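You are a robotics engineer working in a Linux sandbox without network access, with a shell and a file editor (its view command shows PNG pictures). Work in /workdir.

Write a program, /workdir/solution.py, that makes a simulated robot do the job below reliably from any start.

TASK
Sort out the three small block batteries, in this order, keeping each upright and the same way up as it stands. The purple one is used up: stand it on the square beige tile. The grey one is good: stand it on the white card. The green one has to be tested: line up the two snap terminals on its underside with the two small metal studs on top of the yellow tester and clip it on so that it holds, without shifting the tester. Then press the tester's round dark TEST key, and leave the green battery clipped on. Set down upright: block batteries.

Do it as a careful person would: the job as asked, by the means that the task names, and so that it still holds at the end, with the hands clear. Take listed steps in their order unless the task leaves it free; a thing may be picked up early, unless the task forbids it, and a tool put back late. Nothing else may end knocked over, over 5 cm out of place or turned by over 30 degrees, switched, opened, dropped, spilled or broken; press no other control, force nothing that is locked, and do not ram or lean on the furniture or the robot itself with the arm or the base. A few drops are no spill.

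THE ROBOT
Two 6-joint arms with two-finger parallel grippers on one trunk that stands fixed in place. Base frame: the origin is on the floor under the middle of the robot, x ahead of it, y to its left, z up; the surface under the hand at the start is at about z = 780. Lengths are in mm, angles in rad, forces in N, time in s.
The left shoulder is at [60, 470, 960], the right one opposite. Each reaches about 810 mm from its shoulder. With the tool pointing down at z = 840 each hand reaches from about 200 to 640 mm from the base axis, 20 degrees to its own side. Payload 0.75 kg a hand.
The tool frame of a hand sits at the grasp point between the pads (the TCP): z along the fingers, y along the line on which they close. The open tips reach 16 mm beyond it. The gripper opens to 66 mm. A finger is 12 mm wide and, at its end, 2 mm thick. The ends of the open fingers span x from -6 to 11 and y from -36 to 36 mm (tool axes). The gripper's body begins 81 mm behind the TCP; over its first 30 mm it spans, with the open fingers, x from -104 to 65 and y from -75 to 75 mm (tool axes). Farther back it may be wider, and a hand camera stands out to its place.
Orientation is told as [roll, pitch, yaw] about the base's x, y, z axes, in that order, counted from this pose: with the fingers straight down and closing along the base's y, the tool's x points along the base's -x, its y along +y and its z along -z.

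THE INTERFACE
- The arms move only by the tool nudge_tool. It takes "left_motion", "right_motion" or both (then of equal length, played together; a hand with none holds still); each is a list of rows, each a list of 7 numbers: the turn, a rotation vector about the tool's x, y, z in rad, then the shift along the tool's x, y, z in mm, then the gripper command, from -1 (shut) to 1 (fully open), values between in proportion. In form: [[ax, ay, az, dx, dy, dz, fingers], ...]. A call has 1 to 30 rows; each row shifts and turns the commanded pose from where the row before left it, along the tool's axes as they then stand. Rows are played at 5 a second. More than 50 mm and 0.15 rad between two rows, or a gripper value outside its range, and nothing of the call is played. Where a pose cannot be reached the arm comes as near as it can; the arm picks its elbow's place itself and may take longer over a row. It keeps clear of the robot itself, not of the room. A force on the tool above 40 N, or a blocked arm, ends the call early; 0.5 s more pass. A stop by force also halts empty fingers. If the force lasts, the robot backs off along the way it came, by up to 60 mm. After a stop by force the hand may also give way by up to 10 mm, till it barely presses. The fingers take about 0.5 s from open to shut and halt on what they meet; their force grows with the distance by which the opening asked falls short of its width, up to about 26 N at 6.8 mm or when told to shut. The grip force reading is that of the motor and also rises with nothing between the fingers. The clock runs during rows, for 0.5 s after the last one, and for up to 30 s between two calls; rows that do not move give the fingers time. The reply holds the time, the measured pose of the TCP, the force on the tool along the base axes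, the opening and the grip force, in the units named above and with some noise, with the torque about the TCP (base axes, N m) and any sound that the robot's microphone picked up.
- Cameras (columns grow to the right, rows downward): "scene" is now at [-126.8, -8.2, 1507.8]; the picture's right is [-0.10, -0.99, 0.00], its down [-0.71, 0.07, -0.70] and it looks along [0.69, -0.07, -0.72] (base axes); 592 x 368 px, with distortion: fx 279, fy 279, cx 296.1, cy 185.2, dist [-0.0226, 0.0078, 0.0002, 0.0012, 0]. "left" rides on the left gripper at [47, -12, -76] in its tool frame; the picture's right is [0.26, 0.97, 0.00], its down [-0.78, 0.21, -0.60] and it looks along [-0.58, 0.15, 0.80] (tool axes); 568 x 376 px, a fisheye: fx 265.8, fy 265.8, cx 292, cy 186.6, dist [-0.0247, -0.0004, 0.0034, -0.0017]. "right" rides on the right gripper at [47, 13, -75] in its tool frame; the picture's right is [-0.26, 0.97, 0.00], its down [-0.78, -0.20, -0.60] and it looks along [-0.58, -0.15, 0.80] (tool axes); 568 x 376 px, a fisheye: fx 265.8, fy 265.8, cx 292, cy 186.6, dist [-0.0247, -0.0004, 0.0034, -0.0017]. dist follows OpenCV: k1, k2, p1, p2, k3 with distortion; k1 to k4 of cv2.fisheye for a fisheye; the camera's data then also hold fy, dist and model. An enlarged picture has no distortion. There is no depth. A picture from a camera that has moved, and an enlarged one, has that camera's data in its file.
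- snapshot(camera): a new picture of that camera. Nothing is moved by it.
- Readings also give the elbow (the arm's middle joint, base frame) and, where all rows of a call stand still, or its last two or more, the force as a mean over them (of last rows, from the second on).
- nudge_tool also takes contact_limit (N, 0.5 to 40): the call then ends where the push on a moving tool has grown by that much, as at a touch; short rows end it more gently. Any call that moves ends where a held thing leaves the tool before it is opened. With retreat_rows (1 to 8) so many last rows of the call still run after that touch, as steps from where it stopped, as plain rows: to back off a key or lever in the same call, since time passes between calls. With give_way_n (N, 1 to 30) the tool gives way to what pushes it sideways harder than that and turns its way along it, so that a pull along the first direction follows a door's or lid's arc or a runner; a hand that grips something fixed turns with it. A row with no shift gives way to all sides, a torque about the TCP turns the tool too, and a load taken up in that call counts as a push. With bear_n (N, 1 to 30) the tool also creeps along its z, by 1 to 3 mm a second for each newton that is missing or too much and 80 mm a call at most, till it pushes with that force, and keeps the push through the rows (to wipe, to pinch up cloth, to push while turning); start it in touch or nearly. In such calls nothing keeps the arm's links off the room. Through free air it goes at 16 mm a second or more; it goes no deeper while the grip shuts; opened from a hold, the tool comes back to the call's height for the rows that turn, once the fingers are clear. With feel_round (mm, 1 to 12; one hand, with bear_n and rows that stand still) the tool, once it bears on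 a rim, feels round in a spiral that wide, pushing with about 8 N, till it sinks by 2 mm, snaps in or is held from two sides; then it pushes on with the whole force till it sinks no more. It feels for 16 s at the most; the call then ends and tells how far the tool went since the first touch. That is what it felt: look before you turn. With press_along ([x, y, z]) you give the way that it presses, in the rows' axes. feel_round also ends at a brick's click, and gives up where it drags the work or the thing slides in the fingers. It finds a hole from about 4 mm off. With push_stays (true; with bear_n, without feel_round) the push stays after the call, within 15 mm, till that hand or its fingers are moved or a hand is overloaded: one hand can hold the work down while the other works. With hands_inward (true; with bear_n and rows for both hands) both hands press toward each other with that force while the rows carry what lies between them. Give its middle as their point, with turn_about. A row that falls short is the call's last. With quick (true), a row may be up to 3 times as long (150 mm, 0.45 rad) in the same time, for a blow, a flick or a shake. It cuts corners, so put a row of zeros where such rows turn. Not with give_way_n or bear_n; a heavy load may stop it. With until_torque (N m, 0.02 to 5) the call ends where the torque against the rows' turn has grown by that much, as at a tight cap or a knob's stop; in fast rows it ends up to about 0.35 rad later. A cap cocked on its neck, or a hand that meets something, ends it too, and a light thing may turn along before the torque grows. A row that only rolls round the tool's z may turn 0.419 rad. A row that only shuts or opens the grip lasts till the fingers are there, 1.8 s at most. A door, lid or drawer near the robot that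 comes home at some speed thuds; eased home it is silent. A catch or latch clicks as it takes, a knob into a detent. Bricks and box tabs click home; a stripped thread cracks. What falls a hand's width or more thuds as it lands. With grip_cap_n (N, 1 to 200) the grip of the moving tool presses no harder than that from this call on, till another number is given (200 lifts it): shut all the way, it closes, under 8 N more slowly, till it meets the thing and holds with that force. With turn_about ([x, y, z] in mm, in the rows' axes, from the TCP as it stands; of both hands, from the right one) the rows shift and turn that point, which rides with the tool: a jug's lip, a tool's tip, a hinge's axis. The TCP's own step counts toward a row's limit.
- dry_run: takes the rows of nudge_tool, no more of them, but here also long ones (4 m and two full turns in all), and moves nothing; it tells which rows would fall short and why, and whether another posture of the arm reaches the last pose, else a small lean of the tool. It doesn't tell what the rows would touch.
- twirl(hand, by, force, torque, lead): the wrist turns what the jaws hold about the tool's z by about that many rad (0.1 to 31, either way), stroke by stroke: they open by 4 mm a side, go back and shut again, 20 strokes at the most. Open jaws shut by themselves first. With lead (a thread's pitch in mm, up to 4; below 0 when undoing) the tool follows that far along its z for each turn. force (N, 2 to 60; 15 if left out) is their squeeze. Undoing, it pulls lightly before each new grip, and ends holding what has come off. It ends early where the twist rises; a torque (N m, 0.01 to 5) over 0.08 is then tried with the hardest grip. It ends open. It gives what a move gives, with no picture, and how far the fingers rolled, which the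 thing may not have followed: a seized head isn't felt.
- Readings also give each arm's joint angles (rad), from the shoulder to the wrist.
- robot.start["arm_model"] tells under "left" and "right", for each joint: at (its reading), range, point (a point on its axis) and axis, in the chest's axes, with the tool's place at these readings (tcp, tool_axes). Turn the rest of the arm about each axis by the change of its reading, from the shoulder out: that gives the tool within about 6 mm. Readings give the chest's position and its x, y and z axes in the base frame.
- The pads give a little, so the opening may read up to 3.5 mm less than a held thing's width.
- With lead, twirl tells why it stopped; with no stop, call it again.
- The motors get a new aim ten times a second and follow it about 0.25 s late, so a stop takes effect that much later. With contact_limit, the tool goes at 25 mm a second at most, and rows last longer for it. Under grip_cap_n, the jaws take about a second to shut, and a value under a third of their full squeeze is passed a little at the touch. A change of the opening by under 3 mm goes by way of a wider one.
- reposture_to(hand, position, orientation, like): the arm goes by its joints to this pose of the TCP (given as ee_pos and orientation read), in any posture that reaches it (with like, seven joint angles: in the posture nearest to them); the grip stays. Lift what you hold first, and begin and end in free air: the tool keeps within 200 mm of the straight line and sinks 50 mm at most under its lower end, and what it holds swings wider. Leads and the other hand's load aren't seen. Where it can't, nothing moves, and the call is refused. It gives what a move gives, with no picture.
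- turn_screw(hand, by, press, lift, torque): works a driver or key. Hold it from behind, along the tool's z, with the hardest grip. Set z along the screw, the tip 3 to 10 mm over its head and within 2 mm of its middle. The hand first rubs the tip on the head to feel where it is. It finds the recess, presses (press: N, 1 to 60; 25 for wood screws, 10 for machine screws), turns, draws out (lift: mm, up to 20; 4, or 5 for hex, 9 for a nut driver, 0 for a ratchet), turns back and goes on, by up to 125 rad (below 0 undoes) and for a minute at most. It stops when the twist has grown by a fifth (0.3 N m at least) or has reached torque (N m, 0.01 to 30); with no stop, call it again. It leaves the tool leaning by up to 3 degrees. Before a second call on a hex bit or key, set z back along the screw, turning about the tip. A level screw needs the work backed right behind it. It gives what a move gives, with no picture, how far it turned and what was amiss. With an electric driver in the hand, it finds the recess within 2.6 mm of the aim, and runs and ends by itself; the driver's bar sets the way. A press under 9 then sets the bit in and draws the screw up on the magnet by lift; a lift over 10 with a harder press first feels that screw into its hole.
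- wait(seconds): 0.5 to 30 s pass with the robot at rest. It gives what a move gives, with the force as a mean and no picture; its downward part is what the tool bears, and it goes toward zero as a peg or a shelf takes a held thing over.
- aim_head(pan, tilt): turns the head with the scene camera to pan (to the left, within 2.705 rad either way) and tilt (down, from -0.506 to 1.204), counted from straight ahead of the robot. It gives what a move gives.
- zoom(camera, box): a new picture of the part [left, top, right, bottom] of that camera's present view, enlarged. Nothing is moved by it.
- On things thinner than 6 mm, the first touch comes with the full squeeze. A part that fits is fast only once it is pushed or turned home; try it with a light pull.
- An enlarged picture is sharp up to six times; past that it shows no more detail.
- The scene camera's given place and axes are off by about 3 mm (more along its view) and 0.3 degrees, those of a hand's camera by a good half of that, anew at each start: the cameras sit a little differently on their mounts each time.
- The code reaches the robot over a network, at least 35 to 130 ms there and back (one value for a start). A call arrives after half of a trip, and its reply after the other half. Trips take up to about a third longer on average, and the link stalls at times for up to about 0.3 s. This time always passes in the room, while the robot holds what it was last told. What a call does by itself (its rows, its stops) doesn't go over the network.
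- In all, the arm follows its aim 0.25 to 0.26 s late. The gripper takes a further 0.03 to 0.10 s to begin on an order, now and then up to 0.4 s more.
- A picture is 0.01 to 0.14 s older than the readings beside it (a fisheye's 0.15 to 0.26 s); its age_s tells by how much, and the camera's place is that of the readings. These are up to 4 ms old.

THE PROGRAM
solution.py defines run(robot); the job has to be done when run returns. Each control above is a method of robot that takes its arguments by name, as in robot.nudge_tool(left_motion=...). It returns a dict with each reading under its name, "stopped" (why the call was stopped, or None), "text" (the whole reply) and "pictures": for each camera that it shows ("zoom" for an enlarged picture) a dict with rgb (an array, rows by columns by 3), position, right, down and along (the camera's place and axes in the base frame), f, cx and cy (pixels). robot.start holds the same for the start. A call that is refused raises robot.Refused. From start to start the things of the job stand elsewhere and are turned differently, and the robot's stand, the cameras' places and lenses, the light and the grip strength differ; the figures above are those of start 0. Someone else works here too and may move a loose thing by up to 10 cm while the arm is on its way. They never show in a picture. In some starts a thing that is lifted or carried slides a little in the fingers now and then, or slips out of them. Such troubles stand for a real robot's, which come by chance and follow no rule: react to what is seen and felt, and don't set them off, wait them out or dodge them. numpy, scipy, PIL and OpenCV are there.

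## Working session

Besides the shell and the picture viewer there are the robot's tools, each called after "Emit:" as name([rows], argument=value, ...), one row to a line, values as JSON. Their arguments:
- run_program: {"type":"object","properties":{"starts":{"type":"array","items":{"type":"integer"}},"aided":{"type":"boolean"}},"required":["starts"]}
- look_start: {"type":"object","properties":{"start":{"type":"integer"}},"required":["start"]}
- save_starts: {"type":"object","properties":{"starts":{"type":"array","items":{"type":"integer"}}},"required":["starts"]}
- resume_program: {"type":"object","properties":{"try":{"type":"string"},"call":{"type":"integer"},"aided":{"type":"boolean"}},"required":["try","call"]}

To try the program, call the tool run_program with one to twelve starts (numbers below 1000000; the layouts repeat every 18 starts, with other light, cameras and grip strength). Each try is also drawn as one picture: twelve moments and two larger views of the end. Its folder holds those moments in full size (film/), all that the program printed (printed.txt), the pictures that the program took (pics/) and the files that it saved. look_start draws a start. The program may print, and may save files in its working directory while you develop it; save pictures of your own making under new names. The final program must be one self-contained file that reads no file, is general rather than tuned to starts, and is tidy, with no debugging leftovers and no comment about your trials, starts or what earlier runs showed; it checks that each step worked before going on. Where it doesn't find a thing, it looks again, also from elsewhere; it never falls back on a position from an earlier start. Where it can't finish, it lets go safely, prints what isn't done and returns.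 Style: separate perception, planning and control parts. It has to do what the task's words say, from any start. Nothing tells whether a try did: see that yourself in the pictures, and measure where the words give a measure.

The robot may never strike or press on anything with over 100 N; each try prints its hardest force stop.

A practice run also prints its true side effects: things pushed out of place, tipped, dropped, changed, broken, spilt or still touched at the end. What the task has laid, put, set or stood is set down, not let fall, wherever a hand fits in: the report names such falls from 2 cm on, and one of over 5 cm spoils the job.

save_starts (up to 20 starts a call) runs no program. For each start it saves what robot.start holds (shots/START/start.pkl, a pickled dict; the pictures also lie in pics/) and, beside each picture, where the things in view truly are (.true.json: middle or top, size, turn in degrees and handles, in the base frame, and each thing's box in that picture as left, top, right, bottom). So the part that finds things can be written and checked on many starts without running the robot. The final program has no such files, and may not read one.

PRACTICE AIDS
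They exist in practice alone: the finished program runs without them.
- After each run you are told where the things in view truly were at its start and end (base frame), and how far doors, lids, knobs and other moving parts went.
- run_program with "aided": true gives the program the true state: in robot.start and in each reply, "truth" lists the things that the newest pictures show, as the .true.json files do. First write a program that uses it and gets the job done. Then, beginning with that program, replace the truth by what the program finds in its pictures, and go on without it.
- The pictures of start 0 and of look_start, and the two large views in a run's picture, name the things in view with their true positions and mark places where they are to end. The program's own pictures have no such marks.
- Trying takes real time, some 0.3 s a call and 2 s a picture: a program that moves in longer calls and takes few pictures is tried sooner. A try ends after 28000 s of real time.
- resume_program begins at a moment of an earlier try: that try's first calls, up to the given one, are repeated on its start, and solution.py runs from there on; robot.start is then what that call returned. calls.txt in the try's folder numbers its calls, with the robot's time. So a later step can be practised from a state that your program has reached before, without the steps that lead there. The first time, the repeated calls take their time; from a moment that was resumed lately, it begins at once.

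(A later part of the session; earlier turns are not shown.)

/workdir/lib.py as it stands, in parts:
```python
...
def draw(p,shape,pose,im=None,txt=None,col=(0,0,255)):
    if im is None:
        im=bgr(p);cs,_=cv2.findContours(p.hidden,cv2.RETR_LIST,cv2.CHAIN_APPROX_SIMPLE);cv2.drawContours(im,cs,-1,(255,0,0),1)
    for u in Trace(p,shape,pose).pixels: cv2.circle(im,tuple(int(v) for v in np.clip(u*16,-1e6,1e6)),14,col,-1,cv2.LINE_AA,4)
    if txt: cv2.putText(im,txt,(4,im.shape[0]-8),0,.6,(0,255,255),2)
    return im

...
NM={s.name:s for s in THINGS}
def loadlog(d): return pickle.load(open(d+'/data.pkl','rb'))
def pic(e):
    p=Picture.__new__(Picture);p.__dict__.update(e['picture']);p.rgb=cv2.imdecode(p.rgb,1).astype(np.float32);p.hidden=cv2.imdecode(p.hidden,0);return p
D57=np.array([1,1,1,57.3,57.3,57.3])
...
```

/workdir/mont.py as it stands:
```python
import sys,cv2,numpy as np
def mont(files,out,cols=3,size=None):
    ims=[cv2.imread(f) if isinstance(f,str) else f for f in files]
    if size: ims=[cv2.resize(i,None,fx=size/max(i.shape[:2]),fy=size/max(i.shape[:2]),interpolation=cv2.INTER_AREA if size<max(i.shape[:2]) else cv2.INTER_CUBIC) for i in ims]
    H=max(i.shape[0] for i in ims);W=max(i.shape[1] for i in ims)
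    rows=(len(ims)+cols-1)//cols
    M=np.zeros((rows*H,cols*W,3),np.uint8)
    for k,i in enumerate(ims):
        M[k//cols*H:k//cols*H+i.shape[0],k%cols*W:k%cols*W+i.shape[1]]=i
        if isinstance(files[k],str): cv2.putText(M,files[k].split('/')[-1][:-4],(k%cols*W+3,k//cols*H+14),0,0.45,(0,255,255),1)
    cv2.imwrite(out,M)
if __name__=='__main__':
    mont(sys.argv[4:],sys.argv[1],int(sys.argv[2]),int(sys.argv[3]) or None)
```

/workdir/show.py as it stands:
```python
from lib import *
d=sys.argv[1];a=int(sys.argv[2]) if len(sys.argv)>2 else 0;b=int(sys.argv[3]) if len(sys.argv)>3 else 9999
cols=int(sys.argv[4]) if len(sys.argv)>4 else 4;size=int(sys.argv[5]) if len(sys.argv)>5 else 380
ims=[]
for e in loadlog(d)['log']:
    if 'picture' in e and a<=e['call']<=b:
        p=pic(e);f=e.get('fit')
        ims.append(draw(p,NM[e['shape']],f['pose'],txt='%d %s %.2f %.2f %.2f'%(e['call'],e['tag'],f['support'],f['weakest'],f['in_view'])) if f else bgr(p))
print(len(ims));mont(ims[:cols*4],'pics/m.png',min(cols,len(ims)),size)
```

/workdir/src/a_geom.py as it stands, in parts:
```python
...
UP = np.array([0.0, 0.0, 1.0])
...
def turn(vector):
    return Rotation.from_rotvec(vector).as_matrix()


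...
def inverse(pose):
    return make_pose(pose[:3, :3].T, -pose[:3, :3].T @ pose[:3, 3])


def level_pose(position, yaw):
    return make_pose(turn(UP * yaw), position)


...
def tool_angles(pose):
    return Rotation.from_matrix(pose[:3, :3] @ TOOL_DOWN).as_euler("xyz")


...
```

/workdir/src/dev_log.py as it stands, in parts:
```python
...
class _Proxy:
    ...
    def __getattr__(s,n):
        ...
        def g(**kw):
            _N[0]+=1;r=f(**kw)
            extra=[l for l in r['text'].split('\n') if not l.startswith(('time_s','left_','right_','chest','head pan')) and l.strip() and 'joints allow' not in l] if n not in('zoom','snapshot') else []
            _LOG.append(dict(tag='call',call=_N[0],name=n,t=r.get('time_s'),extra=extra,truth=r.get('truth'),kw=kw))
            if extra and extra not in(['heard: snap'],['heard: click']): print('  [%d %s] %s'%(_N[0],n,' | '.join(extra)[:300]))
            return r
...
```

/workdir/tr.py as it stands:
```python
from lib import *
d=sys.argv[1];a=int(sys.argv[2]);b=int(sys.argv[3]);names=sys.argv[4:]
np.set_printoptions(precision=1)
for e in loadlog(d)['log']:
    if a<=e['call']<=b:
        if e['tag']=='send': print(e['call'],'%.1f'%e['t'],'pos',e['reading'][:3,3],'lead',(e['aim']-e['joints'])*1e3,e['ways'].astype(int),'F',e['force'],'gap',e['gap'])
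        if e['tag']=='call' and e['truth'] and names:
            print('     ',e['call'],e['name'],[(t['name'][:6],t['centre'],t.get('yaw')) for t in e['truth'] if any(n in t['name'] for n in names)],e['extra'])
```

Emit:
run_program(starts=[1,2,3,4,5,6], aided=true)

```text
start 1: the program ran to its end; ended at 172 s after 182 calls; force stops 0; side effects: none; picture: runs/011_start1/film.png
truly, at the start (base frame, mm): purple block battery middle [340.0, 185.0, 803.0], turned -52.0 degrees; ceramic tile middle [391.0, 300.0, 784.0], turned -42.0 degrees; grey block battery middle [328.0, -145.0, 803.0], turned 67.0 degrees; job card middle [304.0, -257.0, 780.0], turned -130.0 degrees; fuse and battery tester middle [397.0, -3.0, 795.0], turned 163.0 degrees; test key middle [370.0, -18.0, 806.0], slid to -0.0 (shut 0.0, open 2.0); green block battery middle [410.0, -110.0, 803.0], turned 180.0 degrees; spare 2 A fuse middle [510.0, -105.0, 783.0], turned 144.0 degrees; sleeved earth link middle [551.0, 113.0, 783.0], turned -161.0 degrees; spare heat sink middle [530.0, 310.0, 791.0], turned -90.0 degrees; spare 5 A fuse middle [550.0, -105.0, 783.0], turned -160.0 degrees; tuner board middle [570.0, 196.0, 786.0], turned 180.0 degrees; relay board middle [580.0, -190.0, 788.0], turned 166.0 degrees; thermal paste tin middle [515.0, 395.0, 789.0], turned 180.0 degrees; solder reel middle [644.0, 90.0, 813.0], turned 180.0 degrees
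truly, at the end (base frame, mm): purple block battery middle [392.0, 299.0, 811.0], turned -40.0 degrees; ceramic tile middle [391.0, 300.0, 784.0], turned -42.0 degrees; grey block battery middle [304.0, -257.0, 804.0], turned 60.0 degrees; job card middle [304.0, -257.0, 780.0], turned -130.0 degrees; fuse and battery tester middle [396.0, -4.0, 795.0], turned 163.0 degrees; test key middle [368.0, -19.0, 806.0], slid to -0.0 (shut 0.0, open 2.0); bass speaker box middle [560.0, -588.0, 814.0], turned 180.0 degrees; paste spreader middle [550.0, 480.0, 784.0], turned 156.0 degrees; button board middle [580.0, 680.0, 786.0], turned -163.0 degrees; thermal paste tin middle [515.0, 395.0, 789.0], turned 180.0 degrees; cord cover plate middle [622.0, -417.0, 818.0], turned 164.0 degrees; flux brush middle [355.0, -940.0, 786.0], turned 180.0 degrees; spare heat sink middle [530.0, 310.0, 791.0], turned -90.0 degrees; backlight strip middle [655.0, 430.0, 787.0], turned 180.0 degrees; ink pad middle [640.0, 780.0, 785.0], turned -167.0 degrees; mains connector middle [653.0, -368.0, 808.0], turned 180.0 degrees
truly, parts that move: test key slides from 0 (shut) to 2 (open) mm: -0 at the start, -0 to 1.5 on the way, -0 at the end; board holder jaw slides from 0 (shut) to 22 (open) mm: -0 at the start, -0 to -0 on the way, -0 at the end
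  clip [137] [-0.4 -0.7  1.5 -0.3  0.1  0.3] 0.0 heard: snap
  key [171] [-0.   0.3 -2.1  0.3 -0.2  0.3] None heard: click
The job is done.

start 2: the program ran to its end; ended at 273 s after 298 calls; force stops 1, the hardest at 43 N; side effects: none; picture: runs/011_start2/film.png
truly, at the start (base frame, mm): purple block battery middle [419.0, 186.0, 803.0], turned 140.0 degrees; ceramic tile middle [273.0, 297.0, 784.0], turned 77.0 degrees; grey block battery middle [316.0, -255.0, 803.0], turned -66.0 degrees; job card middle [271.0, -361.0, 780.0], turned 148.0 degrees; fuse and battery tester middle [322.0, 49.0, 795.0], turned 8.0 degrees; test key middle [341.0, 74.0, 806.0], slid to -0.0 (shut 0.0, open 2.0); green block battery middle [410.0, -160.0, 803.0], turned -180.0 degrees; spare 2 A fuse middle [510.0, -155.0, 783.0], turned 144.0 degrees; spare 5 A fuse middle [550.0, -155.0, 783.0], turned -160.0 degrees; relay board middle [580.0, -240.0, 788.0], turned 166.0 degrees; sleeved earth link middle [551.0, 63.0, 783.0], turned -161.0 degrees; spare heat sink middle [530.0, 260.0, 791.0], turned -90.0 degrees; tuner board middle [570.0, 146.0, 786.0], turned -180.0 degrees; thermal paste tin middle [515.0, 345.0, 789.0], turned -180.0 degrees; brass wool pot middle [660.0, -50.0, 800.0], turned -180.0 degrees; solder reel middle [644.0, 40.0, 813.0], turned -180.0 degrees
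truly, at the end (base frame, mm): purple block battery middle [274.0, 296.0, 811.0], turned 140.0 degrees; ceramic tile middle [273.0, 297.0, 784.0], turned 77.0 degrees; grey block battery middle [272.0, -361.0, 804.0], turned -60.0 degrees; job card middle [271.0, -361.0, 780.0], turned 148.0 degrees; fuse and battery tester middle [322.0, 49.0, 795.0], turned 8.0 degrees; test key middle [341.0, 74.0, 806.0], slid to -0.0 (shut 0.0, open 2.0); bass speaker box middle [560.0, -638.0, 814.0], turned 180.0 degrees; button board middle [580.0, 630.0, 786.0], turned -163.0 degrees; paste spreader middle [550.0, 430.0, 784.0], turned 156.0 degrees; cord cover plate middle [622.0, -466.0, 818.0], turned 164.0 degrees; thermal paste tin middle [515.0, 345.0, 789.0], turned -180.0 degrees; ink pad middle [640.0, 730.0, 785.0], turned -167.0 degrees; backlight strip middle [655.0, 380.0, 787.0], turned -180.0 degrees; spare heat sink middle [530.0, 260.0, 791.0], turned -90.0 degrees; flux brush middle [355.0, -989.0, 786.0], turned 180.0 degrees
truly, parts that move: test key slides from 0 (shut) to 2 (open) mm: -0 at the start, -0 to 1.5 on the way, -0 at the end; board holder jaw slides from 0 (shut) to 22 (open) mm: -0 at the start, -0 to -0 on the way, -0 at the end
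: 1, the hardest at 43 N
  [221 wait] stops so far: 1, the hardest at 43 N
  [224 nudge_tool] stops so far: 1, the hardest at 43 N
  [225 nudge_tool] stops so far: 1, the hardest at 43 N
  [226 wait] stops so far: 1, the hardest at 43 N
  [229 wait] stops so far: 1, the hardest at 43 N
  [232 nudge_tool] stops so far: 1, the hardest at 43 N
  [233 nudge_tool] stops so far: 1, the hardest at 43 N
  [234 wait] stops so far: 1, the hardest at 43 N
  [237 wait] stops so far: 1, the hardest at 43 N
  [240 nudge_tool] stops so far: 1, the hardest at 43 N
  [241 nudge_tool] stops so far: 1, the hardest at 43 N
  [242 nudge_tool] stops so far: 1, the hardest at 43 N
  [243 nudge_tool] stops so far: 1, the hardest at 43 N
  [244 nudge_tool] stops so far: 1, the hardest at 43 N
  [245 nudge_tool] stops so far: 1, the hardest at 43 N
  [246 nudge_tool] stops so far: 1, the hardest at 43 N
  [247 nudge_tool] heard: snap | stops so far: 1, the hardest at 43 N
  clip [247] [-0.2  0.1 -2.7  0.4  0.1  0. ] 0.0 heard: snap
  [248 nudge_tool] stops so far: 1, the hardest at 43 N
  [249 nudge_tool] stops so far: 1, the hardest at 43 N
  [250 nudge_tool] stops so far: 1, the hardest at 43 N
  [251 nudge_tool] stops so far: 1, the hardest at 43 N
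  [252 aim_head] stops so far: 1, the hardest at 43 N
  [264 nudge_tool] stops so far: 1, the hardest at 43 N
  [265 wait] stops so far: 1, the hardest at 43 N
  [268 nudge_tool] stops so far: 1, the hardest at 43 N
  [269 wait] stops so far: 1, the hardest at 43 N
  [272 nudge_tool] stops so far: 1, the hardest at 43 N
  [273 nudge_tool] stops so far: 1, the hardest at 43 N
  [274 nudge_tool] stops so far: 1, the hardest at 43 N
  [275 nudge_tool] stops so far: 1, the hardest at 43 N
  [276 nudge_tool] stops so far: 1, the hardest at 43 N
  [277 nudge_tool] stops so far: 1, the hardest at 43 N
  [278 nudge_tool] stops so far: 1, the hardest at 43 N
  [279 nudge_tool] heard: click | stops so far: 1, the hardest at 43 N
  [280 nudge_tool] stops so far: 1, the hardest at 43 N
  [281 nudge_tool] stops so far: 1, the hardest at 43 N
  [282 nudge_tool] stops so far: 1, the hardest at 43 N
  [283 nudge_tool] stops so far: 1, the hardest at 43 N
  key [283] [ 0.5 -1.3 -3.  -0.5 -0.5 -0.2] None heard: click
  [284 nudge_tool] stops so far: 1, the hardest at 43 N
  [285 nudge_tool] stops so far: 1, the hardest at 43 N
  [286 nudge_tool] stops so far: 1, the hardest at 43 N
  [287 aim_head] stops so far: 1, the hardest at 43 N
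The job is done.

start 3: the program ran to its end; ended at 179 s after 189 calls; force stops 0; side effects: none; picture: runs/011_start3/film.png
truly, at the start (base frame, mm): purple block battery middle [375.0, 145.0, 803.0], turned -111.0 degrees; ceramic tile middle [384.0, 284.0, 784.0], turned 149.0 degrees; grey block battery middle [382.0, -340.0, 803.0], turned -178.0 degrees; job card middle [297.0, -378.0, 780.0], turned 8.0 degrees; fuse and battery tester middle [284.0, 22.0, 795.0], turned 15.0 degrees; test key middle [300.0, 49.0, 806.0], slid to -0.0 (shut 0.0, open 2.0); green block battery middle [410.0, -160.0, 803.0], turned 180.0 degrees; sleeved earth link middle [551.0, 63.0, 783.0], turned -161.0 degrees; spare heat sink middle [530.0, 260.0, 791.0], turned -90.0 degrees; tuner board middle [570.0, 146.0, 786.0], turned 180.0 degrees; thermal paste tin middle [515.0, 345.0, 789.0], turned 180.0 degrees; solder reel middle [644.0, 40.0, 813.0], turned 180.0 degrees; brass wool pot middle [660.0, -50.0, 800.0], turned 180.0 degrees; relay board middle [580.0, -240.0, 788.0], turned 166.0 degrees
truly, at the end (base frame, mm): purple block battery middle [386.0, 280.0, 811.0], turned -120.0 degrees; ceramic tile middle [384.0, 284.0, 784.0], turned 149.0 degrees; grey block battery middle [296.0, -378.0, 804.0], turned -159.0 degrees; job card middle [297.0, -378.0, 780.0], turned 8.0 degrees; fuse and battery tester middle [285.0, 21.0, 795.0], turned 15.0 degrees; test key middle [300.0, 48.0, 806.0], slid to -0.0 (shut 0.0, open 2.0); bass speaker box middle [560.0, -638.0, 814.0], turned 180.0 degrees; button board middle [580.0, 630.0, 786.0], turned -163.0 degrees; cord cover plate middle [622.0, -467.0, 818.0], turned 164.0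 degrees; paste spreader middle [550.0, 430.0, 784.0], turned 156.0 degrees; thermal paste tin middle [515.0, 345.0, 789.0], turned 180.0 degrees; ink pad middle [640.0, 730.0, 785.0], turned -167.0 degrees; mains connector middle [653.0, -418.0, 808.0], turned 180.0 degrees; backlight strip middle [655.0, 380.0, 787.0], turned 180.0 degrees; spare heat sink middle [530.0, 260.0, 791.0], turned -90.0 degrees
truly, parts that move: test key slides from 0 (shut) to 2 (open) mm: -0 at the start, -0 to 1.5 on the way, -0 at the end; board holder jaw slides from 0 (shut) to 22 (open) mm: -0 at the start, -0 to -0 on the way, -0 at the end
  clip [144] [ 0.2  0.8 -0.9  0.1 -0.   0. ] 0.0 heard: snap
  key [178] [-0.2 -0.5 -3.9 -0.6 -0.3  0.1] None heard: click
The job is done.

start 4: the program ran to its end; ended at 393 s after 408 calls; force stops 0; side effects: none; picture: runs/011_start4/film.png
truly, at the start (base frame, mm): purple block battery middle [509.0, 91.0, 803.0], turned -70.0 degrees; ceramic tile middle [467.0, 300.0, 784.0], turned 39.0 degrees; grey block battery middle [441.0, -228.0, 803.0], turned -83.0 degrees; job card middle [377.0, -375.0, 780.0], turned -114.0 degrees; fuse and battery tester middle [462.0, -25.0, 795.0], turned -36.0 degrees; test key middle [493.0, -20.0, 806.0], slid to -0.0 (shut 0.0, open 2.0); green block battery middle [510.0, -160.0, 803.0], turned -180.0 degrees; relay board middle [680.0, -240.0, 788.0], turned 166.0 degrees; cord cover plate middle [722.0, -466.0, 818.0], turned 164.0 degrees; mains connector middle [754.0, -418.0, 808.0], turned 180.0 degrees; spare heat sink middle [630.0, 260.0, 791.0], turned -90.0 degrees; sleeved earth link middle [651.0, 63.0, 783.0], turned -161.0 degrees; bass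 speaker box middle [660.0, -638.0, 814.0], turned 180.0 degrees; tuner board middle [670.0, 146.0, 786.0], turned -180.0 degrees; board holder jaw middle [820.0, -178.0, 822.0], slid to -0.0 (shut 0.0, open 22.0); board holder middle [820.0, -230.0, 800.0], turned -180.0 degrees
truly, at the end (base frame, mm): purple block battery middle [468.0, 299.0, 811.0], turned -41.0 degrees; ceramic tile middle [467.0, 300.0, 784.0], turned 39.0 degrees; grey block battery middle [377.0, -375.0, 804.0], turned -81.0 degrees; job card middle [377.0, -375.0, 780.0], turned -114.0 degrees; fuse and battery tester middle [462.0, -25.0, 795.0], turned -36.0 degrees; bass speaker box middle [660.0, -638.0, 814.0], turned 180.0 degrees; button board middle [680.0, 630.0, 786.0], turned -163.0 degrees; paste spreader middle [650.0, 430.0, 784.0], turned 156.0 degrees; thermal paste tin middle [615.0, 345.0, 789.0], turned -180.0 degrees; cord cover plate middle [722.0, -466.0, 818.0], turned 164.0 degrees
truly, parts that move: test key slides from 0 (shut) to 2 (open) mm: -0 at the start, -0 to -0 on the way, -0 at the end; board holder jaw slides from 0 (shut) to 22 (open) mm: -0 at the start, -0 to -0 on the way, -0 at the end
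Trying again: the tester is not where it was.
Trying again: the tester is not where it was.
Trying again: the tester is not where it was.
Trying again: the tester is not where it was.
Trying again: the tester is not where it was.
Trying again: the tester is not where it was.
Not done: clip the green battery onto the tester; press the TEST key.

start 5: the program ran to its end; ended at 194 s after 196 calls; force stops 0; side effects: none; picture: runs/011_start5/film.png
truly, at the start (base frame, mm): purple block battery middle [508.0, 115.0, 803.0], turned -24.0 degrees; ceramic tile middle [386.0, 183.0, 784.0], turned -53.0 degrees; grey block battery middle [439.0, -210.0, 803.0], turned 57.0 degrees; job card middle [370.0, -380.0, 780.0], turned -148.0 degrees; fuse and battery tester middle [553.0, -98.0, 795.0], turned 41.0 degrees; green block battery middle [510.0, -210.0, 803.0], turned 180.0 degrees; button board middle [680.0, 580.0, 786.0], turned -163.0 degrees; ink pad middle [740.0, 680.0, 785.0], turned -167.0 degrees; paste spreader middle [650.0, 380.0, 784.0], turned 156.0 degrees; relay board middle [680.0, -290.0, 788.0], turned 166.0 degrees
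truly, at the end (base frame, mm): purple block battery middle [387.0, 183.0, 811.0], turned -39.0 degrees; ceramic tile middle [386.0, 183.0, 784.0], turned -53.0 degrees; grey block battery middle [372.0, -381.0, 804.0], turned 20.0 degrees; job card middle [370.0, -380.0, 780.0], turned -148.0 degrees; fuse and battery tester middle [553.0, -98.0, 795.0], turned 41.0 degrees; test key middle [555.0, -67.0, 806.0], slid to -0.0 (shut 0.0, open 2.0); bass speaker box middle [660.0, -688.0, 814.0], turned 180.0 degrees; button board middle [680.0, 580.0, 786.0], turned -163.0 degrees; cord cover plate middle [722.0, -517.0, 818.0], turned 164.0 degrees; paste spreader middle [650.0, 380.0, 784.0], turned 156.0 degrees
truly, parts that move: test key slides from 0 (shut) to 2 (open) mm: -0 at the start, -0 to 1.5 on the way, -0 at the end; board holder jaw slides from 0 (shut) to 22 (open) mm: -0 at the start, -0 to -0 on the way, -0 at the end
 slid [78] [ -3.4  -1.   -0.8  -0.6 -14.1  -0. ]
 slid [83] [ 5.7  1.4 -1.2  0.4 12.5  0. ]
  clip [151] [ 0.9  0.7 -0.9  0.1 -0.2 -0. ] 0.0 heard: snap
  key [185] [ 1.2 -0.5 -0.8 -0.  -0.3  0.2] None heard: clickheard: click
The job is done.

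start 6: the program ran to its end; ended at 181 s after 187 calls; force stops 0; side effects: none; picture: runs/011_start6/film.png
truly, at the start (base frame, mm): purple block battery middle [375.0, 64.0, 803.0], turned -120.0 degrees; ceramic tile middle [397.0, 236.0, 784.0], turned 65.0 degrees; grey block battery middle [482.0, -347.0, 803.0], turned -13.0 degrees; job card middle [320.0, -322.0, 780.0], turned 77.0 degrees; fuse and battery tester middle [396.0, -115.0, 795.0], turned 12.0 degrees; test key middle [413.0, -89.0, 806.0], slid to -0.0 (shut 0.0, open 2.0); green block battery middle [460.0, -210.0, 803.0], turned 180.0 degrees; sleeved earth link middle [601.0, 13.0, 783.0], turned -161.0 degrees; spare heat sink middle [580.0, 210.0, 791.0], turned -90.0 degrees; spare 2 A fuse middle [560.0, -205.0, 783.0], turned 144.0 degrees; tuner board middle [620.0, 96.0, 786.0], turned 180.0 degrees; spare 5 A fuse middle [600.0, -205.0, 783.0], turned -160.0 degrees; thermal paste tin middle [565.0, 295.0, 789.0], turned 180.0 degrees; relay board middle [630.0, -290.0, 788.0], turned 166.0 degrees; solder reel middle [694.0, -10.0, 813.0], turned 180.0 degrees; brass wool pot middle [710.0, -100.0, 800.0], turned 180.0 degrees
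truly, at the end (base frame, mm): purple block battery middle [397.0, 234.0, 811.0], turned -120.0 degrees; ceramic tile middle [397.0, 236.0, 784.0], turned 65.0 degrees; grey block battery middle [320.0, -321.0, 804.0], turned 20.0 degrees; job card middle [320.0, -322.0, 780.0], turned 77.0 degrees; fuse and battery tester middle [396.0, -115.0, 795.0], turned 12.0 degrees; test key middle [413.0, -89.0, 806.0], slid to -0.0 (shut 0.0, open 2.0); bass speaker box middle [610.0, -688.0, 814.0], turned 180.0 degrees; button board middle [630.0, 580.0, 786.0], turned -163.0 degrees; cord cover plate middle [672.0, -517.0, 818.0], turned 164.0 degrees; paste spreader middle [600.0, 380.0, 784.0], turned 156.0 degrees; ink pad middle [690.0, 680.0, 785.0], turned -167.0 degrees; thermal paste tin middle [565.0, 295.0, 789.0], turned 180.0 degrees; mains connector middle [703.0, -468.0, 808.0], turned 180.0 degrees
truly, parts that move: test key slides from 0 (shut) to 2 (open) mm: -0 at the start, -0 to 1.5 on the way, -0 at the end; board holder jaw slides from 0 (shut) to 22 (open) mm: -0 at the start, -0 to -0 on the way, -0 at the end
  clip [144] [-0.1  0.2 -1.3  0.3 -0.3  0.1] 0.0 heard: snap
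  key [176] [ 0.8 -0.1 -2.   0.3 -0.6  0.3] None heard: click
The job is done.
```

```bash
cd /workdir && sed -i "s/and 'joints allow' not in l\]/and 'joints allow' not in l and 'stops so far' not in l]/" src/dev_log.py && grep -v "stops so far" runs/011_start2/printed.txt | head; grep -m3 -n "stop" runs/011_start2/printed.txt; python3 tr.py runs/011_start2 120 200 green | cut -c1-190 | grep -v -E "zoom|snapshot" | head -70; python3 - <<'E'
from lib import *
ims=[]
for d,cs in(('runs/011_start4',range(125,175)),('runs/011_start5',range(62,90))):
  for e in loadlog(d)['log']:
    if 'picture' in e and e['call'] in cs and e['tag']!='close_up' and (e['shape']=='tester' or 'start5' in d):
        p=pic(e);f=e['fit'];ims.append(draw(p,NM[e['shape']],f['pose'],txt='%d %s %.2f %.2f %.2f'%(e['call'],e['tag'],f['support'],f['weakest'],f['in_view'])))
mont(ims[:8],'pics/m.png',4,390)
E
```

```text
Trying again: the right arm was stopped: stopped in row 2 (right hand): the force on the tool passed its limit at 43 N (the readings are from after the stop); the commanded pose is now the measured one.
 slid [176] [ 0.4  0.1 -1.8 -0.   3.7 -0.3]
  clip [247] [-0.2  0.1 -2.7  0.4  0.1  0. ] 0.0 heard: snap
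  key [283] [ 0.5 -1.3 -3.  -0.5 -0.5 -0.2] None heard: click
The job is done.
1:  [170 nudge_tool] stops so far: 1, the hardest at 43 N | stopped in row 2 (right hand): the force on the tool passed its limit at 43 N (the readings are from after the stop); the commanded pose is now the measured one
2:Trying again: the right arm was stopped: stopped in row 2 (right hand): the force on the tool passed its limit at 43 N (the readings are from after the stop); the commanded pose is now the measured one.
3:  [171 nudge_tool] stops so far: 1, the hardest at 43 N
      120 nudge_tool [('green ', [410.0, -160.0, 803.0], -180.0)] []
120 111.5 pos [ 410.1 -155.7  851.3] lead [-2.2 14.7  1.  -0.5  3.  -2.9] [-1  1  1  1 -1 -1] F [2.5 3.6 5.9] gap 40.9
      121 wait [('green ', [410.0, -160.0, 803.0], -180.0)] []
      124 nudge_tool [('green ', [410.0, -160.0, 803.0], -180.0)] []
124 114.4 pos [ 410.9 -156.9  815.3] lead [-0.7 11.2  2.   0.8  4.8 -4.1] [-1  1  1  1 -1 -1] F [2.4 2.8 6. ] gap 40.9
      125 wait [('green ', [410.0, -160.0, 803.0], -180.0)] []
      128 nudge_tool [('green ', [412.0, -160.0, 803.0], -180.0)] []
128 117.0 pos [ 410.4 -157.2  814.7] lead [ 0.3 10.8  0.4 -2.7  5.1  1.9] [-1  1  1  1 -1 -1] F [-1.9 -0.4  6.9] gap 15.7
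      129 wait [('green ', [412.0, -160.0, 803.0], -180.0)] []
      132 nudge_tool [('green ', [412.0, -160.0, 814.0], 180.0)] []
132 119.6 pos [ 410.7 -157.2  825.9] lead [ -0.  -38.3  -2.3  -4.1   4.4   7.3] [-1 -1 -1 -1  1  1] F [ -1.4  -1.5 -10.3] gap 15.7
      133 nudge_tool [('green ', [302.0, 13.0, 847.0], -172.0)] []
133 124.4 pos [298.9  16.6 859.4] lead [ 1.5  6.2 -8.5  4.7  2.9 -2. ] [ 1  1 -1 -1  1  1] F [-11.4 -23.3  -1.7] gap 15.7
      134 wait [('green ', [302.0, 13.0, 847.0], -172.0)] []
      137 wait [('green ', [302.0, 13.0, 848.0], -172.0)] []
      140 nudge_tool [('green ', [303.0, 9.0, 837.0], -171.0)] []
140 128.1 pos [300.4  12.8 850.2] lead [ -3.2 -32.4  -7.5   7.7   8.5  -8.7] [-1 -1  1  1 -1 -1] F [11.8 24.5 -2.7] gap 15.7
      141 nudge_tool [('green ', [304.0, 10.0, 842.0], -171.0)] []
141 129.1 pos [301.3  13.7 855.6] lead [ -2.2 -33.3  -6.4   7.4  -1.5  -1. ] [-1 -1 -1  1  1  1] F [-2.9 -3.8 -8.4] gap 15.7
      142 nudge_tool [('green ', [302.0, 12.0, 840.0], -171.0)] []
142 130.0 pos [300.1  15.2 853.4] lead [  1.6 -32.6   4.1   6.9  -2.   -2.3] [ 1 -1  1  1 -1  1] F [12.2 20.6 -2.8] gap 15.7
      143 wait [('green ', [302.0, 12.0, 840.0], -171.0)] []
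      146 wait [('green ', [302.0, 12.0, 840.0], -171.0)] []
      149 nudge_tool [('green ', [302.0, 12.0, 839.0], -171.0)] []
149 133.4 pos [299.9  15.3 852.8] lead [ 0.7  3.3  0.5  8.   3.  -4.2] [ 1  1  1  1 -1  1] F [2.8 4.7 3.6] gap 15.7
      150 nudge_tool [('green ', [305.0, 8.0, 838.0], -171.0)] []
150 134.4 pos [303.   11.1 851.8] lead [-0.7  3.8  3.2  5.8 -3.4  1.1] [-1  1  1  1 -1 -1] F [ -9.3 -13.   -0.2] gap 15.7
      151 nudge_tool [('green ', [304.0, 9.0, 836.0], -171.0)] []
151 135.4 pos [301.7  12.4 849.1] lead [-1.9  3.5  1.2  8.   2.1 -2.6] [-1  1  1  1 -1 -1] F [2.7 6.7 4.1] gap 15.7
      152 nudge_tool [('green ', [303.0, 8.0, 834.0], -171.0)] []
152 136.4 pos [301.2  11.6 846.9] lead [-1.1  2.9  1.5  4.9 -0.4 -0.3] [-1  1  1  1 -1 -1] F [3.6 5.8 3.3] gap 15.7
      153 nudge_tool [('green ', [304.0, 9.0, 833.0], -171.0)] []
153 137.4 pos [301.8  12.4 846.7] lead [-1.2  2.5  8.5  0.  -7.6 -1.9] [-1  1  1 -1 -1 -1] F [2.3 7.1 5. ] gap 15.7
      154 nudge_tool [('green ', [304.0, 8.0, 831.0], -171.0)] []
154 138.4 pos [302.4  11.6 844.2] lead [-0.8  6.2  5.6  2.4  0.4 -1.2] [-1  1  1 -1 -1 -1] F [2.9 5.8 5. ] gap 15.7
      155 nudge_tool [('green ', [304.0, 8.0, 830.0], -171.0)] []
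155 139.4 pos [302.1  11.  843.4] lead [ 5.8  7.9  6.7  7.7 -4.6  1.2] [ 1  1  1  1 -1 -1] F [3.7 4.5 7.9] gap 15.7
      156 nudge_tool [('green ', [304.0, 8.0, 830.0], -171.0)] []
156 140.4 pos [302.3  11.4 843.3] lead [ 6.4 12.8  4.1 10.7 -3.1 -3.5] [ 1  1  1  1 -1  1] F [ 9.  13.1 13.2] gap 15.7
      157 nudge_tool [('green ', [304.0, 9.0, 830.0], -171.0)] []
157 141.4 pos [302.1  11.7 843.3] lead [ 5.8 19.1  4.9  9.5  0.7  2.1] [ 1  1  1  1 -1  1] F [-0.6 -4.9  9.9] gap 15.7
      158 nudge_tool [('green ', [304.0, 9.0, 830.0], -171.0)] []
158 142.3 pos [302.   11.7 843.2] lead [ 6.3 23.7  8.6  6.7 -0.1  3.3] [ 1  1  1  1 -1  1] F [ 3.6  3.1 13.6] gap 15.7
      159 nudge_tool [('green ', [304.0, 9.0, 830.0], -171.0)] []
159 143.3 pos [302.   11.7 843.1] lead [ 6.2 29.1 10.8  5.8  1.3  1.2] [ 1  1  1  1 -1  1] F [ 0.4 -2.3 15.1] gap 15.7
      160 nudge_tool [('green ', [304.0, 9.0, 830.0], -171.0)] []
160 144.3 pos [301.8  11.7 843. ] lead [ 4.  34.8 12.8 10.5  2.7 -3.6] [ 1  1  1  1 -1  1] F [ 4.2  3.8 17.5] gap 15.7
      161 nudge_tool [('green ', [304.0, 9.0, 830.0], -171.0)] []
161 145.3 pos [301.7  11.7 842.9] lead [ 3.9 40.  15.4  9.2  3.4 -0.5] [ 1  1  1  1 -1  1] F [ 1.9  0.7 19.4] gap 15.7
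      162 nudge_tool [('green ', [303.0, 8.0, 830.0], -171.0)] []
162 146.3 pos [301.6  11.5 842.8] lead [ 3.4 45.1 18.3  9.8  2.8 -3.8] [ 1  1  1  1 -1  1] F [-0.4 -4.1 19.8] gap 15.7
      163 nudge_tool [('green ', [303.0, 8.0, 830.0], -171.0)] []
163 147.3 pos [301.3  11.2 842.7] lead [ 3.  51.2 19.3  9.4  3.6 -3.4] [ 1  1  1  1 -1  1] F [-5.6 -9.1 19.6] gap 15.7
      164 nudge_tool [('green ', [303.0, 8.0, 829.0], -171.0)] []
164 148.3 pos [301.2  11.  842.4] lead [ 3.6 56.1 21.6  6.6  3.8 -1.9] [ 1  1  1  1 -1  1] F [ 6.6 10.9 27.6] gap 15.7
      165 nudge_tool [('green ', [303.0, 8.0, 829.0], -170.0)] []
165 149.3 pos [301.   11.  842.3] lead [ 3.2 57.5 26.1 10.1 -7.9 -7.2] [ 1  1  1  1 -1 -1] F [-3.8 -8.1 25.7] gap 15.7
      166 nudge_tool [('green ', [303.0, 9.0, 829.0], -170.0)] []
166 150.2 pos [300.8  11.8 841.5] lead [ 3.  63.4 24.4  6.1  2.1 -1.5] [ 1  1  1  1 -1 -1] F [-1.4 -3.1 27.1] gap 15.7
      167 nudge_tool [('green ', [303.0, 9.0, 829.0], -170.0)] []
167 151.2 pos [300.9  11.7 841.4] lead [-2.6 64.7 28.5  4.5 -6.3  8.8] [-1  1  1  1 -1  1] F [ 2.1  6.6 30.2] gap 15.7
      168 nudge_tool [('green ', [303.0, 9.0, 829.0], -170.0)] []
168 152.2 pos [301.   11.8 841.3] lead [-2.7 69.8 31.3  3.9 -5.   4.6] [-1  1  1  1 -1  1] F [ 6.6 10.5 35. ] gap 15.7
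      169 nudge_tool [('green ', [303.0, 9.0, 829.0], -170.0)] []
169 153.2 pos [301.1  11.8 841.3] lead [-1.8 75.  34.1  0.7 -4.3  2.5] [-1  1  1  1 -1  1] F [ 3.7  9.2 35.6] gap 15.7
      170 nudge_tool [('green ', [303.0, 9.0, 829.0], -171.0)] ['stops so far: 1, the hardest at 43 N', 'stopped in row 2 (right hand): the force on the tool passed its limit at 43 N (the re
170 154.2 pos [301.2  11.9 841.9] lead [-2.  82.9 34.   0.2 -0.2 -0.8] [-1  1  1  1 -1  1] F [0.  1.6 1.8] gap 15.7
      171 nudge_tool [('green ', [303.0, 9.0, 841.0], -171.0)] ['stops so far: 1, the hardest at 43 N']
171 155.7 pos [301.   11.8 854.1] lead [ -0.1 -40.6   2.2  -1.9   1.6   4.3] [ 0 -1 -1 -1  1  1] F [-0.5 -1.3 -9.7] gap 15.7
      172 nudge_tool [('green ', [302.0, 8.0, 852.0], -171.0)] ['stops so far: 1, the hardest at 43 N']
```

View /workdir/pics/m.png

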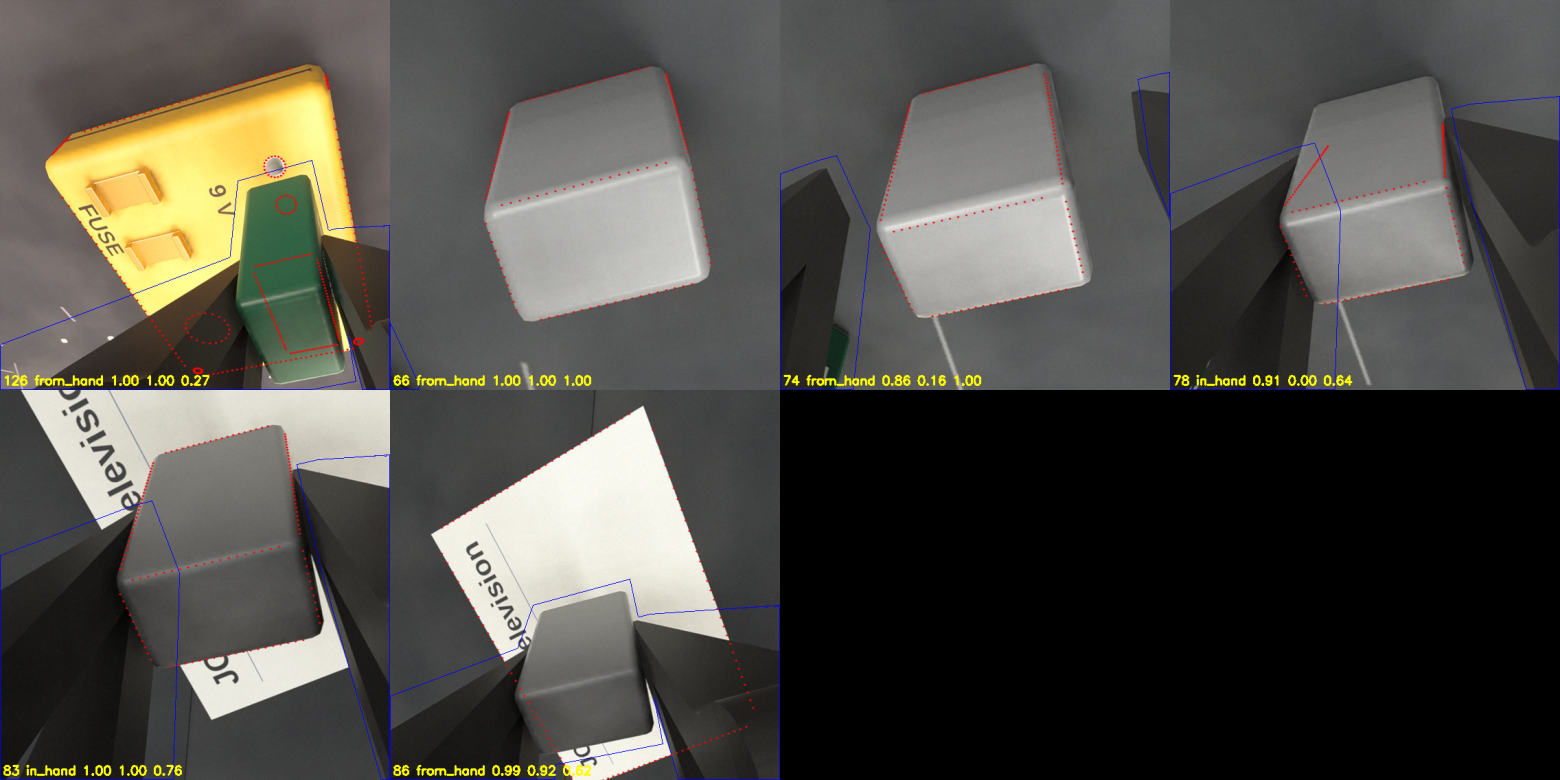

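```bash
cd /workdir && python3 show.py runs/011_start2 126 150 3 500; cat > rel.py <<'E'
from lib import *
np.set_printoptions(precision=1)
for d in sys.argv[1:]:
    L=loadlog(d)['log'];tr=None
    for e in L:
        if e['tag']=='call' and e['truth']: tr={t['name']:t for t in e['truth']}
        if e['tag']=='look' and e['shape']=='tester' and e.get('held') is not None and 'green block battery' in tr:
            t=tr['fuse and battery tester'];g=tr['green block battery'];T=level_pose([*t['centre'][:2],793],np.radians(t['yaw']))
            est=T@inverse(e['seen'])@e['held'];tool=T@inverse(e['seen']);hd=turn(UP*tool_angles(tool)[2])
            print(d[-8:],e['call'],'err(fwd,left,up)',(est[:3,3]-g['centre'])@hd,'tilt est',np.degrees(np.cross(UP,est[:3,2])@hd)[:2],'true',g['tilt'],'lean %.0f'%np.degrees(tool_angles(tool)[1]),'gap',e['gap'],'bias',e['error']*D57)
E
python3 rel.py runs/011_start{1,2,3,5,6}
```

```text
6
1_start1 126 err(fwd,left,up) [0.3 0.  0.6] tilt est [-0.9  0.9] true 1 lean -26 gap 16.0 bias [-3.8 -0.2 -2.3 -0.6 -0.2  3.1]
1_start1 134 err(fwd,left,up) [ 0.8 -0.2  0.7] tilt est [-0.3  0.4] true 0 lean -27 gap 16.0 bias [-3.7  0.2 -1.8 -0.7 -0.4  3.3]
1_start2 139 err(fwd,left,up) [ 5.3  1.1 -3.5] tilt est [-1.6  4.2] true 1 lean 3 gap 15.7 bias [ 5.7 -0.7 -3.1 -4.8  2.8  0.6]
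1_start2 148 err(fwd,left,up) [ 7.1  1.2 -2.6] tilt est [-0.1  1.4] true 4 lean -1 gap 15.7 bias [ 6.4  1.  -3.9 -5.1  3.6  0.7]
1_start2 231 err(fwd,left,up) [ 2.9  0.7 -2.8] tilt est [-2.1  3.2] true 1 lean 1 gap 15.7 bias [ 3.2 -2.1 -3.3 -4.1  1.8  0.4]
1_start2 239 err(fwd,left,up) [ 1.7  0.3 -3.3] tilt est [ 1.4 -0.3] true 3 lean -2 gap 15.7 bias [ 2.3 -3.2 -4.1 -3.   1.9  1.6]
1_start3 130 err(fwd,left,up) [ 5.7  1.  -3.4] tilt est [-1.5  3.7] true 1 lean 2 gap 16.0 bias [ -0.  -10.1  -2.9  -3.4   2.9  -3.8]
1_start3 137 err(fwd,left,up) [ 2.9 -0.5 -1.2] tilt est [ 1.2 -0.3] true 4 lean -3 gap 16.0 bias [ -1.4 -12.6  -1.6  -2.    3.4  -2.6]
1_start5 138 err(fwd,left,up) [ 0.9  0.1 -0.6] tilt est [-0.7 -0. ] true 1 lean -18 gap 25.2 bias [-6.2  9.2  3.3 -0.6 -3.5  2.8]
1_start5 145 err(fwd,left,up) [ 0.7  0.2 -1.2] tilt est [ 0.2 -0.1] true 0 lean -18 gap 25.2 bias [-5.9  9.5  3.  -0.5 -3.7  2.6]
1_start6 130 err(fwd,left,up) [ 2.   0.2 -1.7] tilt est [0.  0.4] true 1 lean 0 gap 24.8 bias [  4.9 -11.9  -1.3  -3.    2.1   3.9]
1_start6 138 err(fwd,left,up) [ 0.9  0.3 -2.3] tilt est [-0.2 -0.1] true 1 lean -1 gap 24.8 bias [  5.  -11.5  -0.9  -3.3   1.9   4. ]
```

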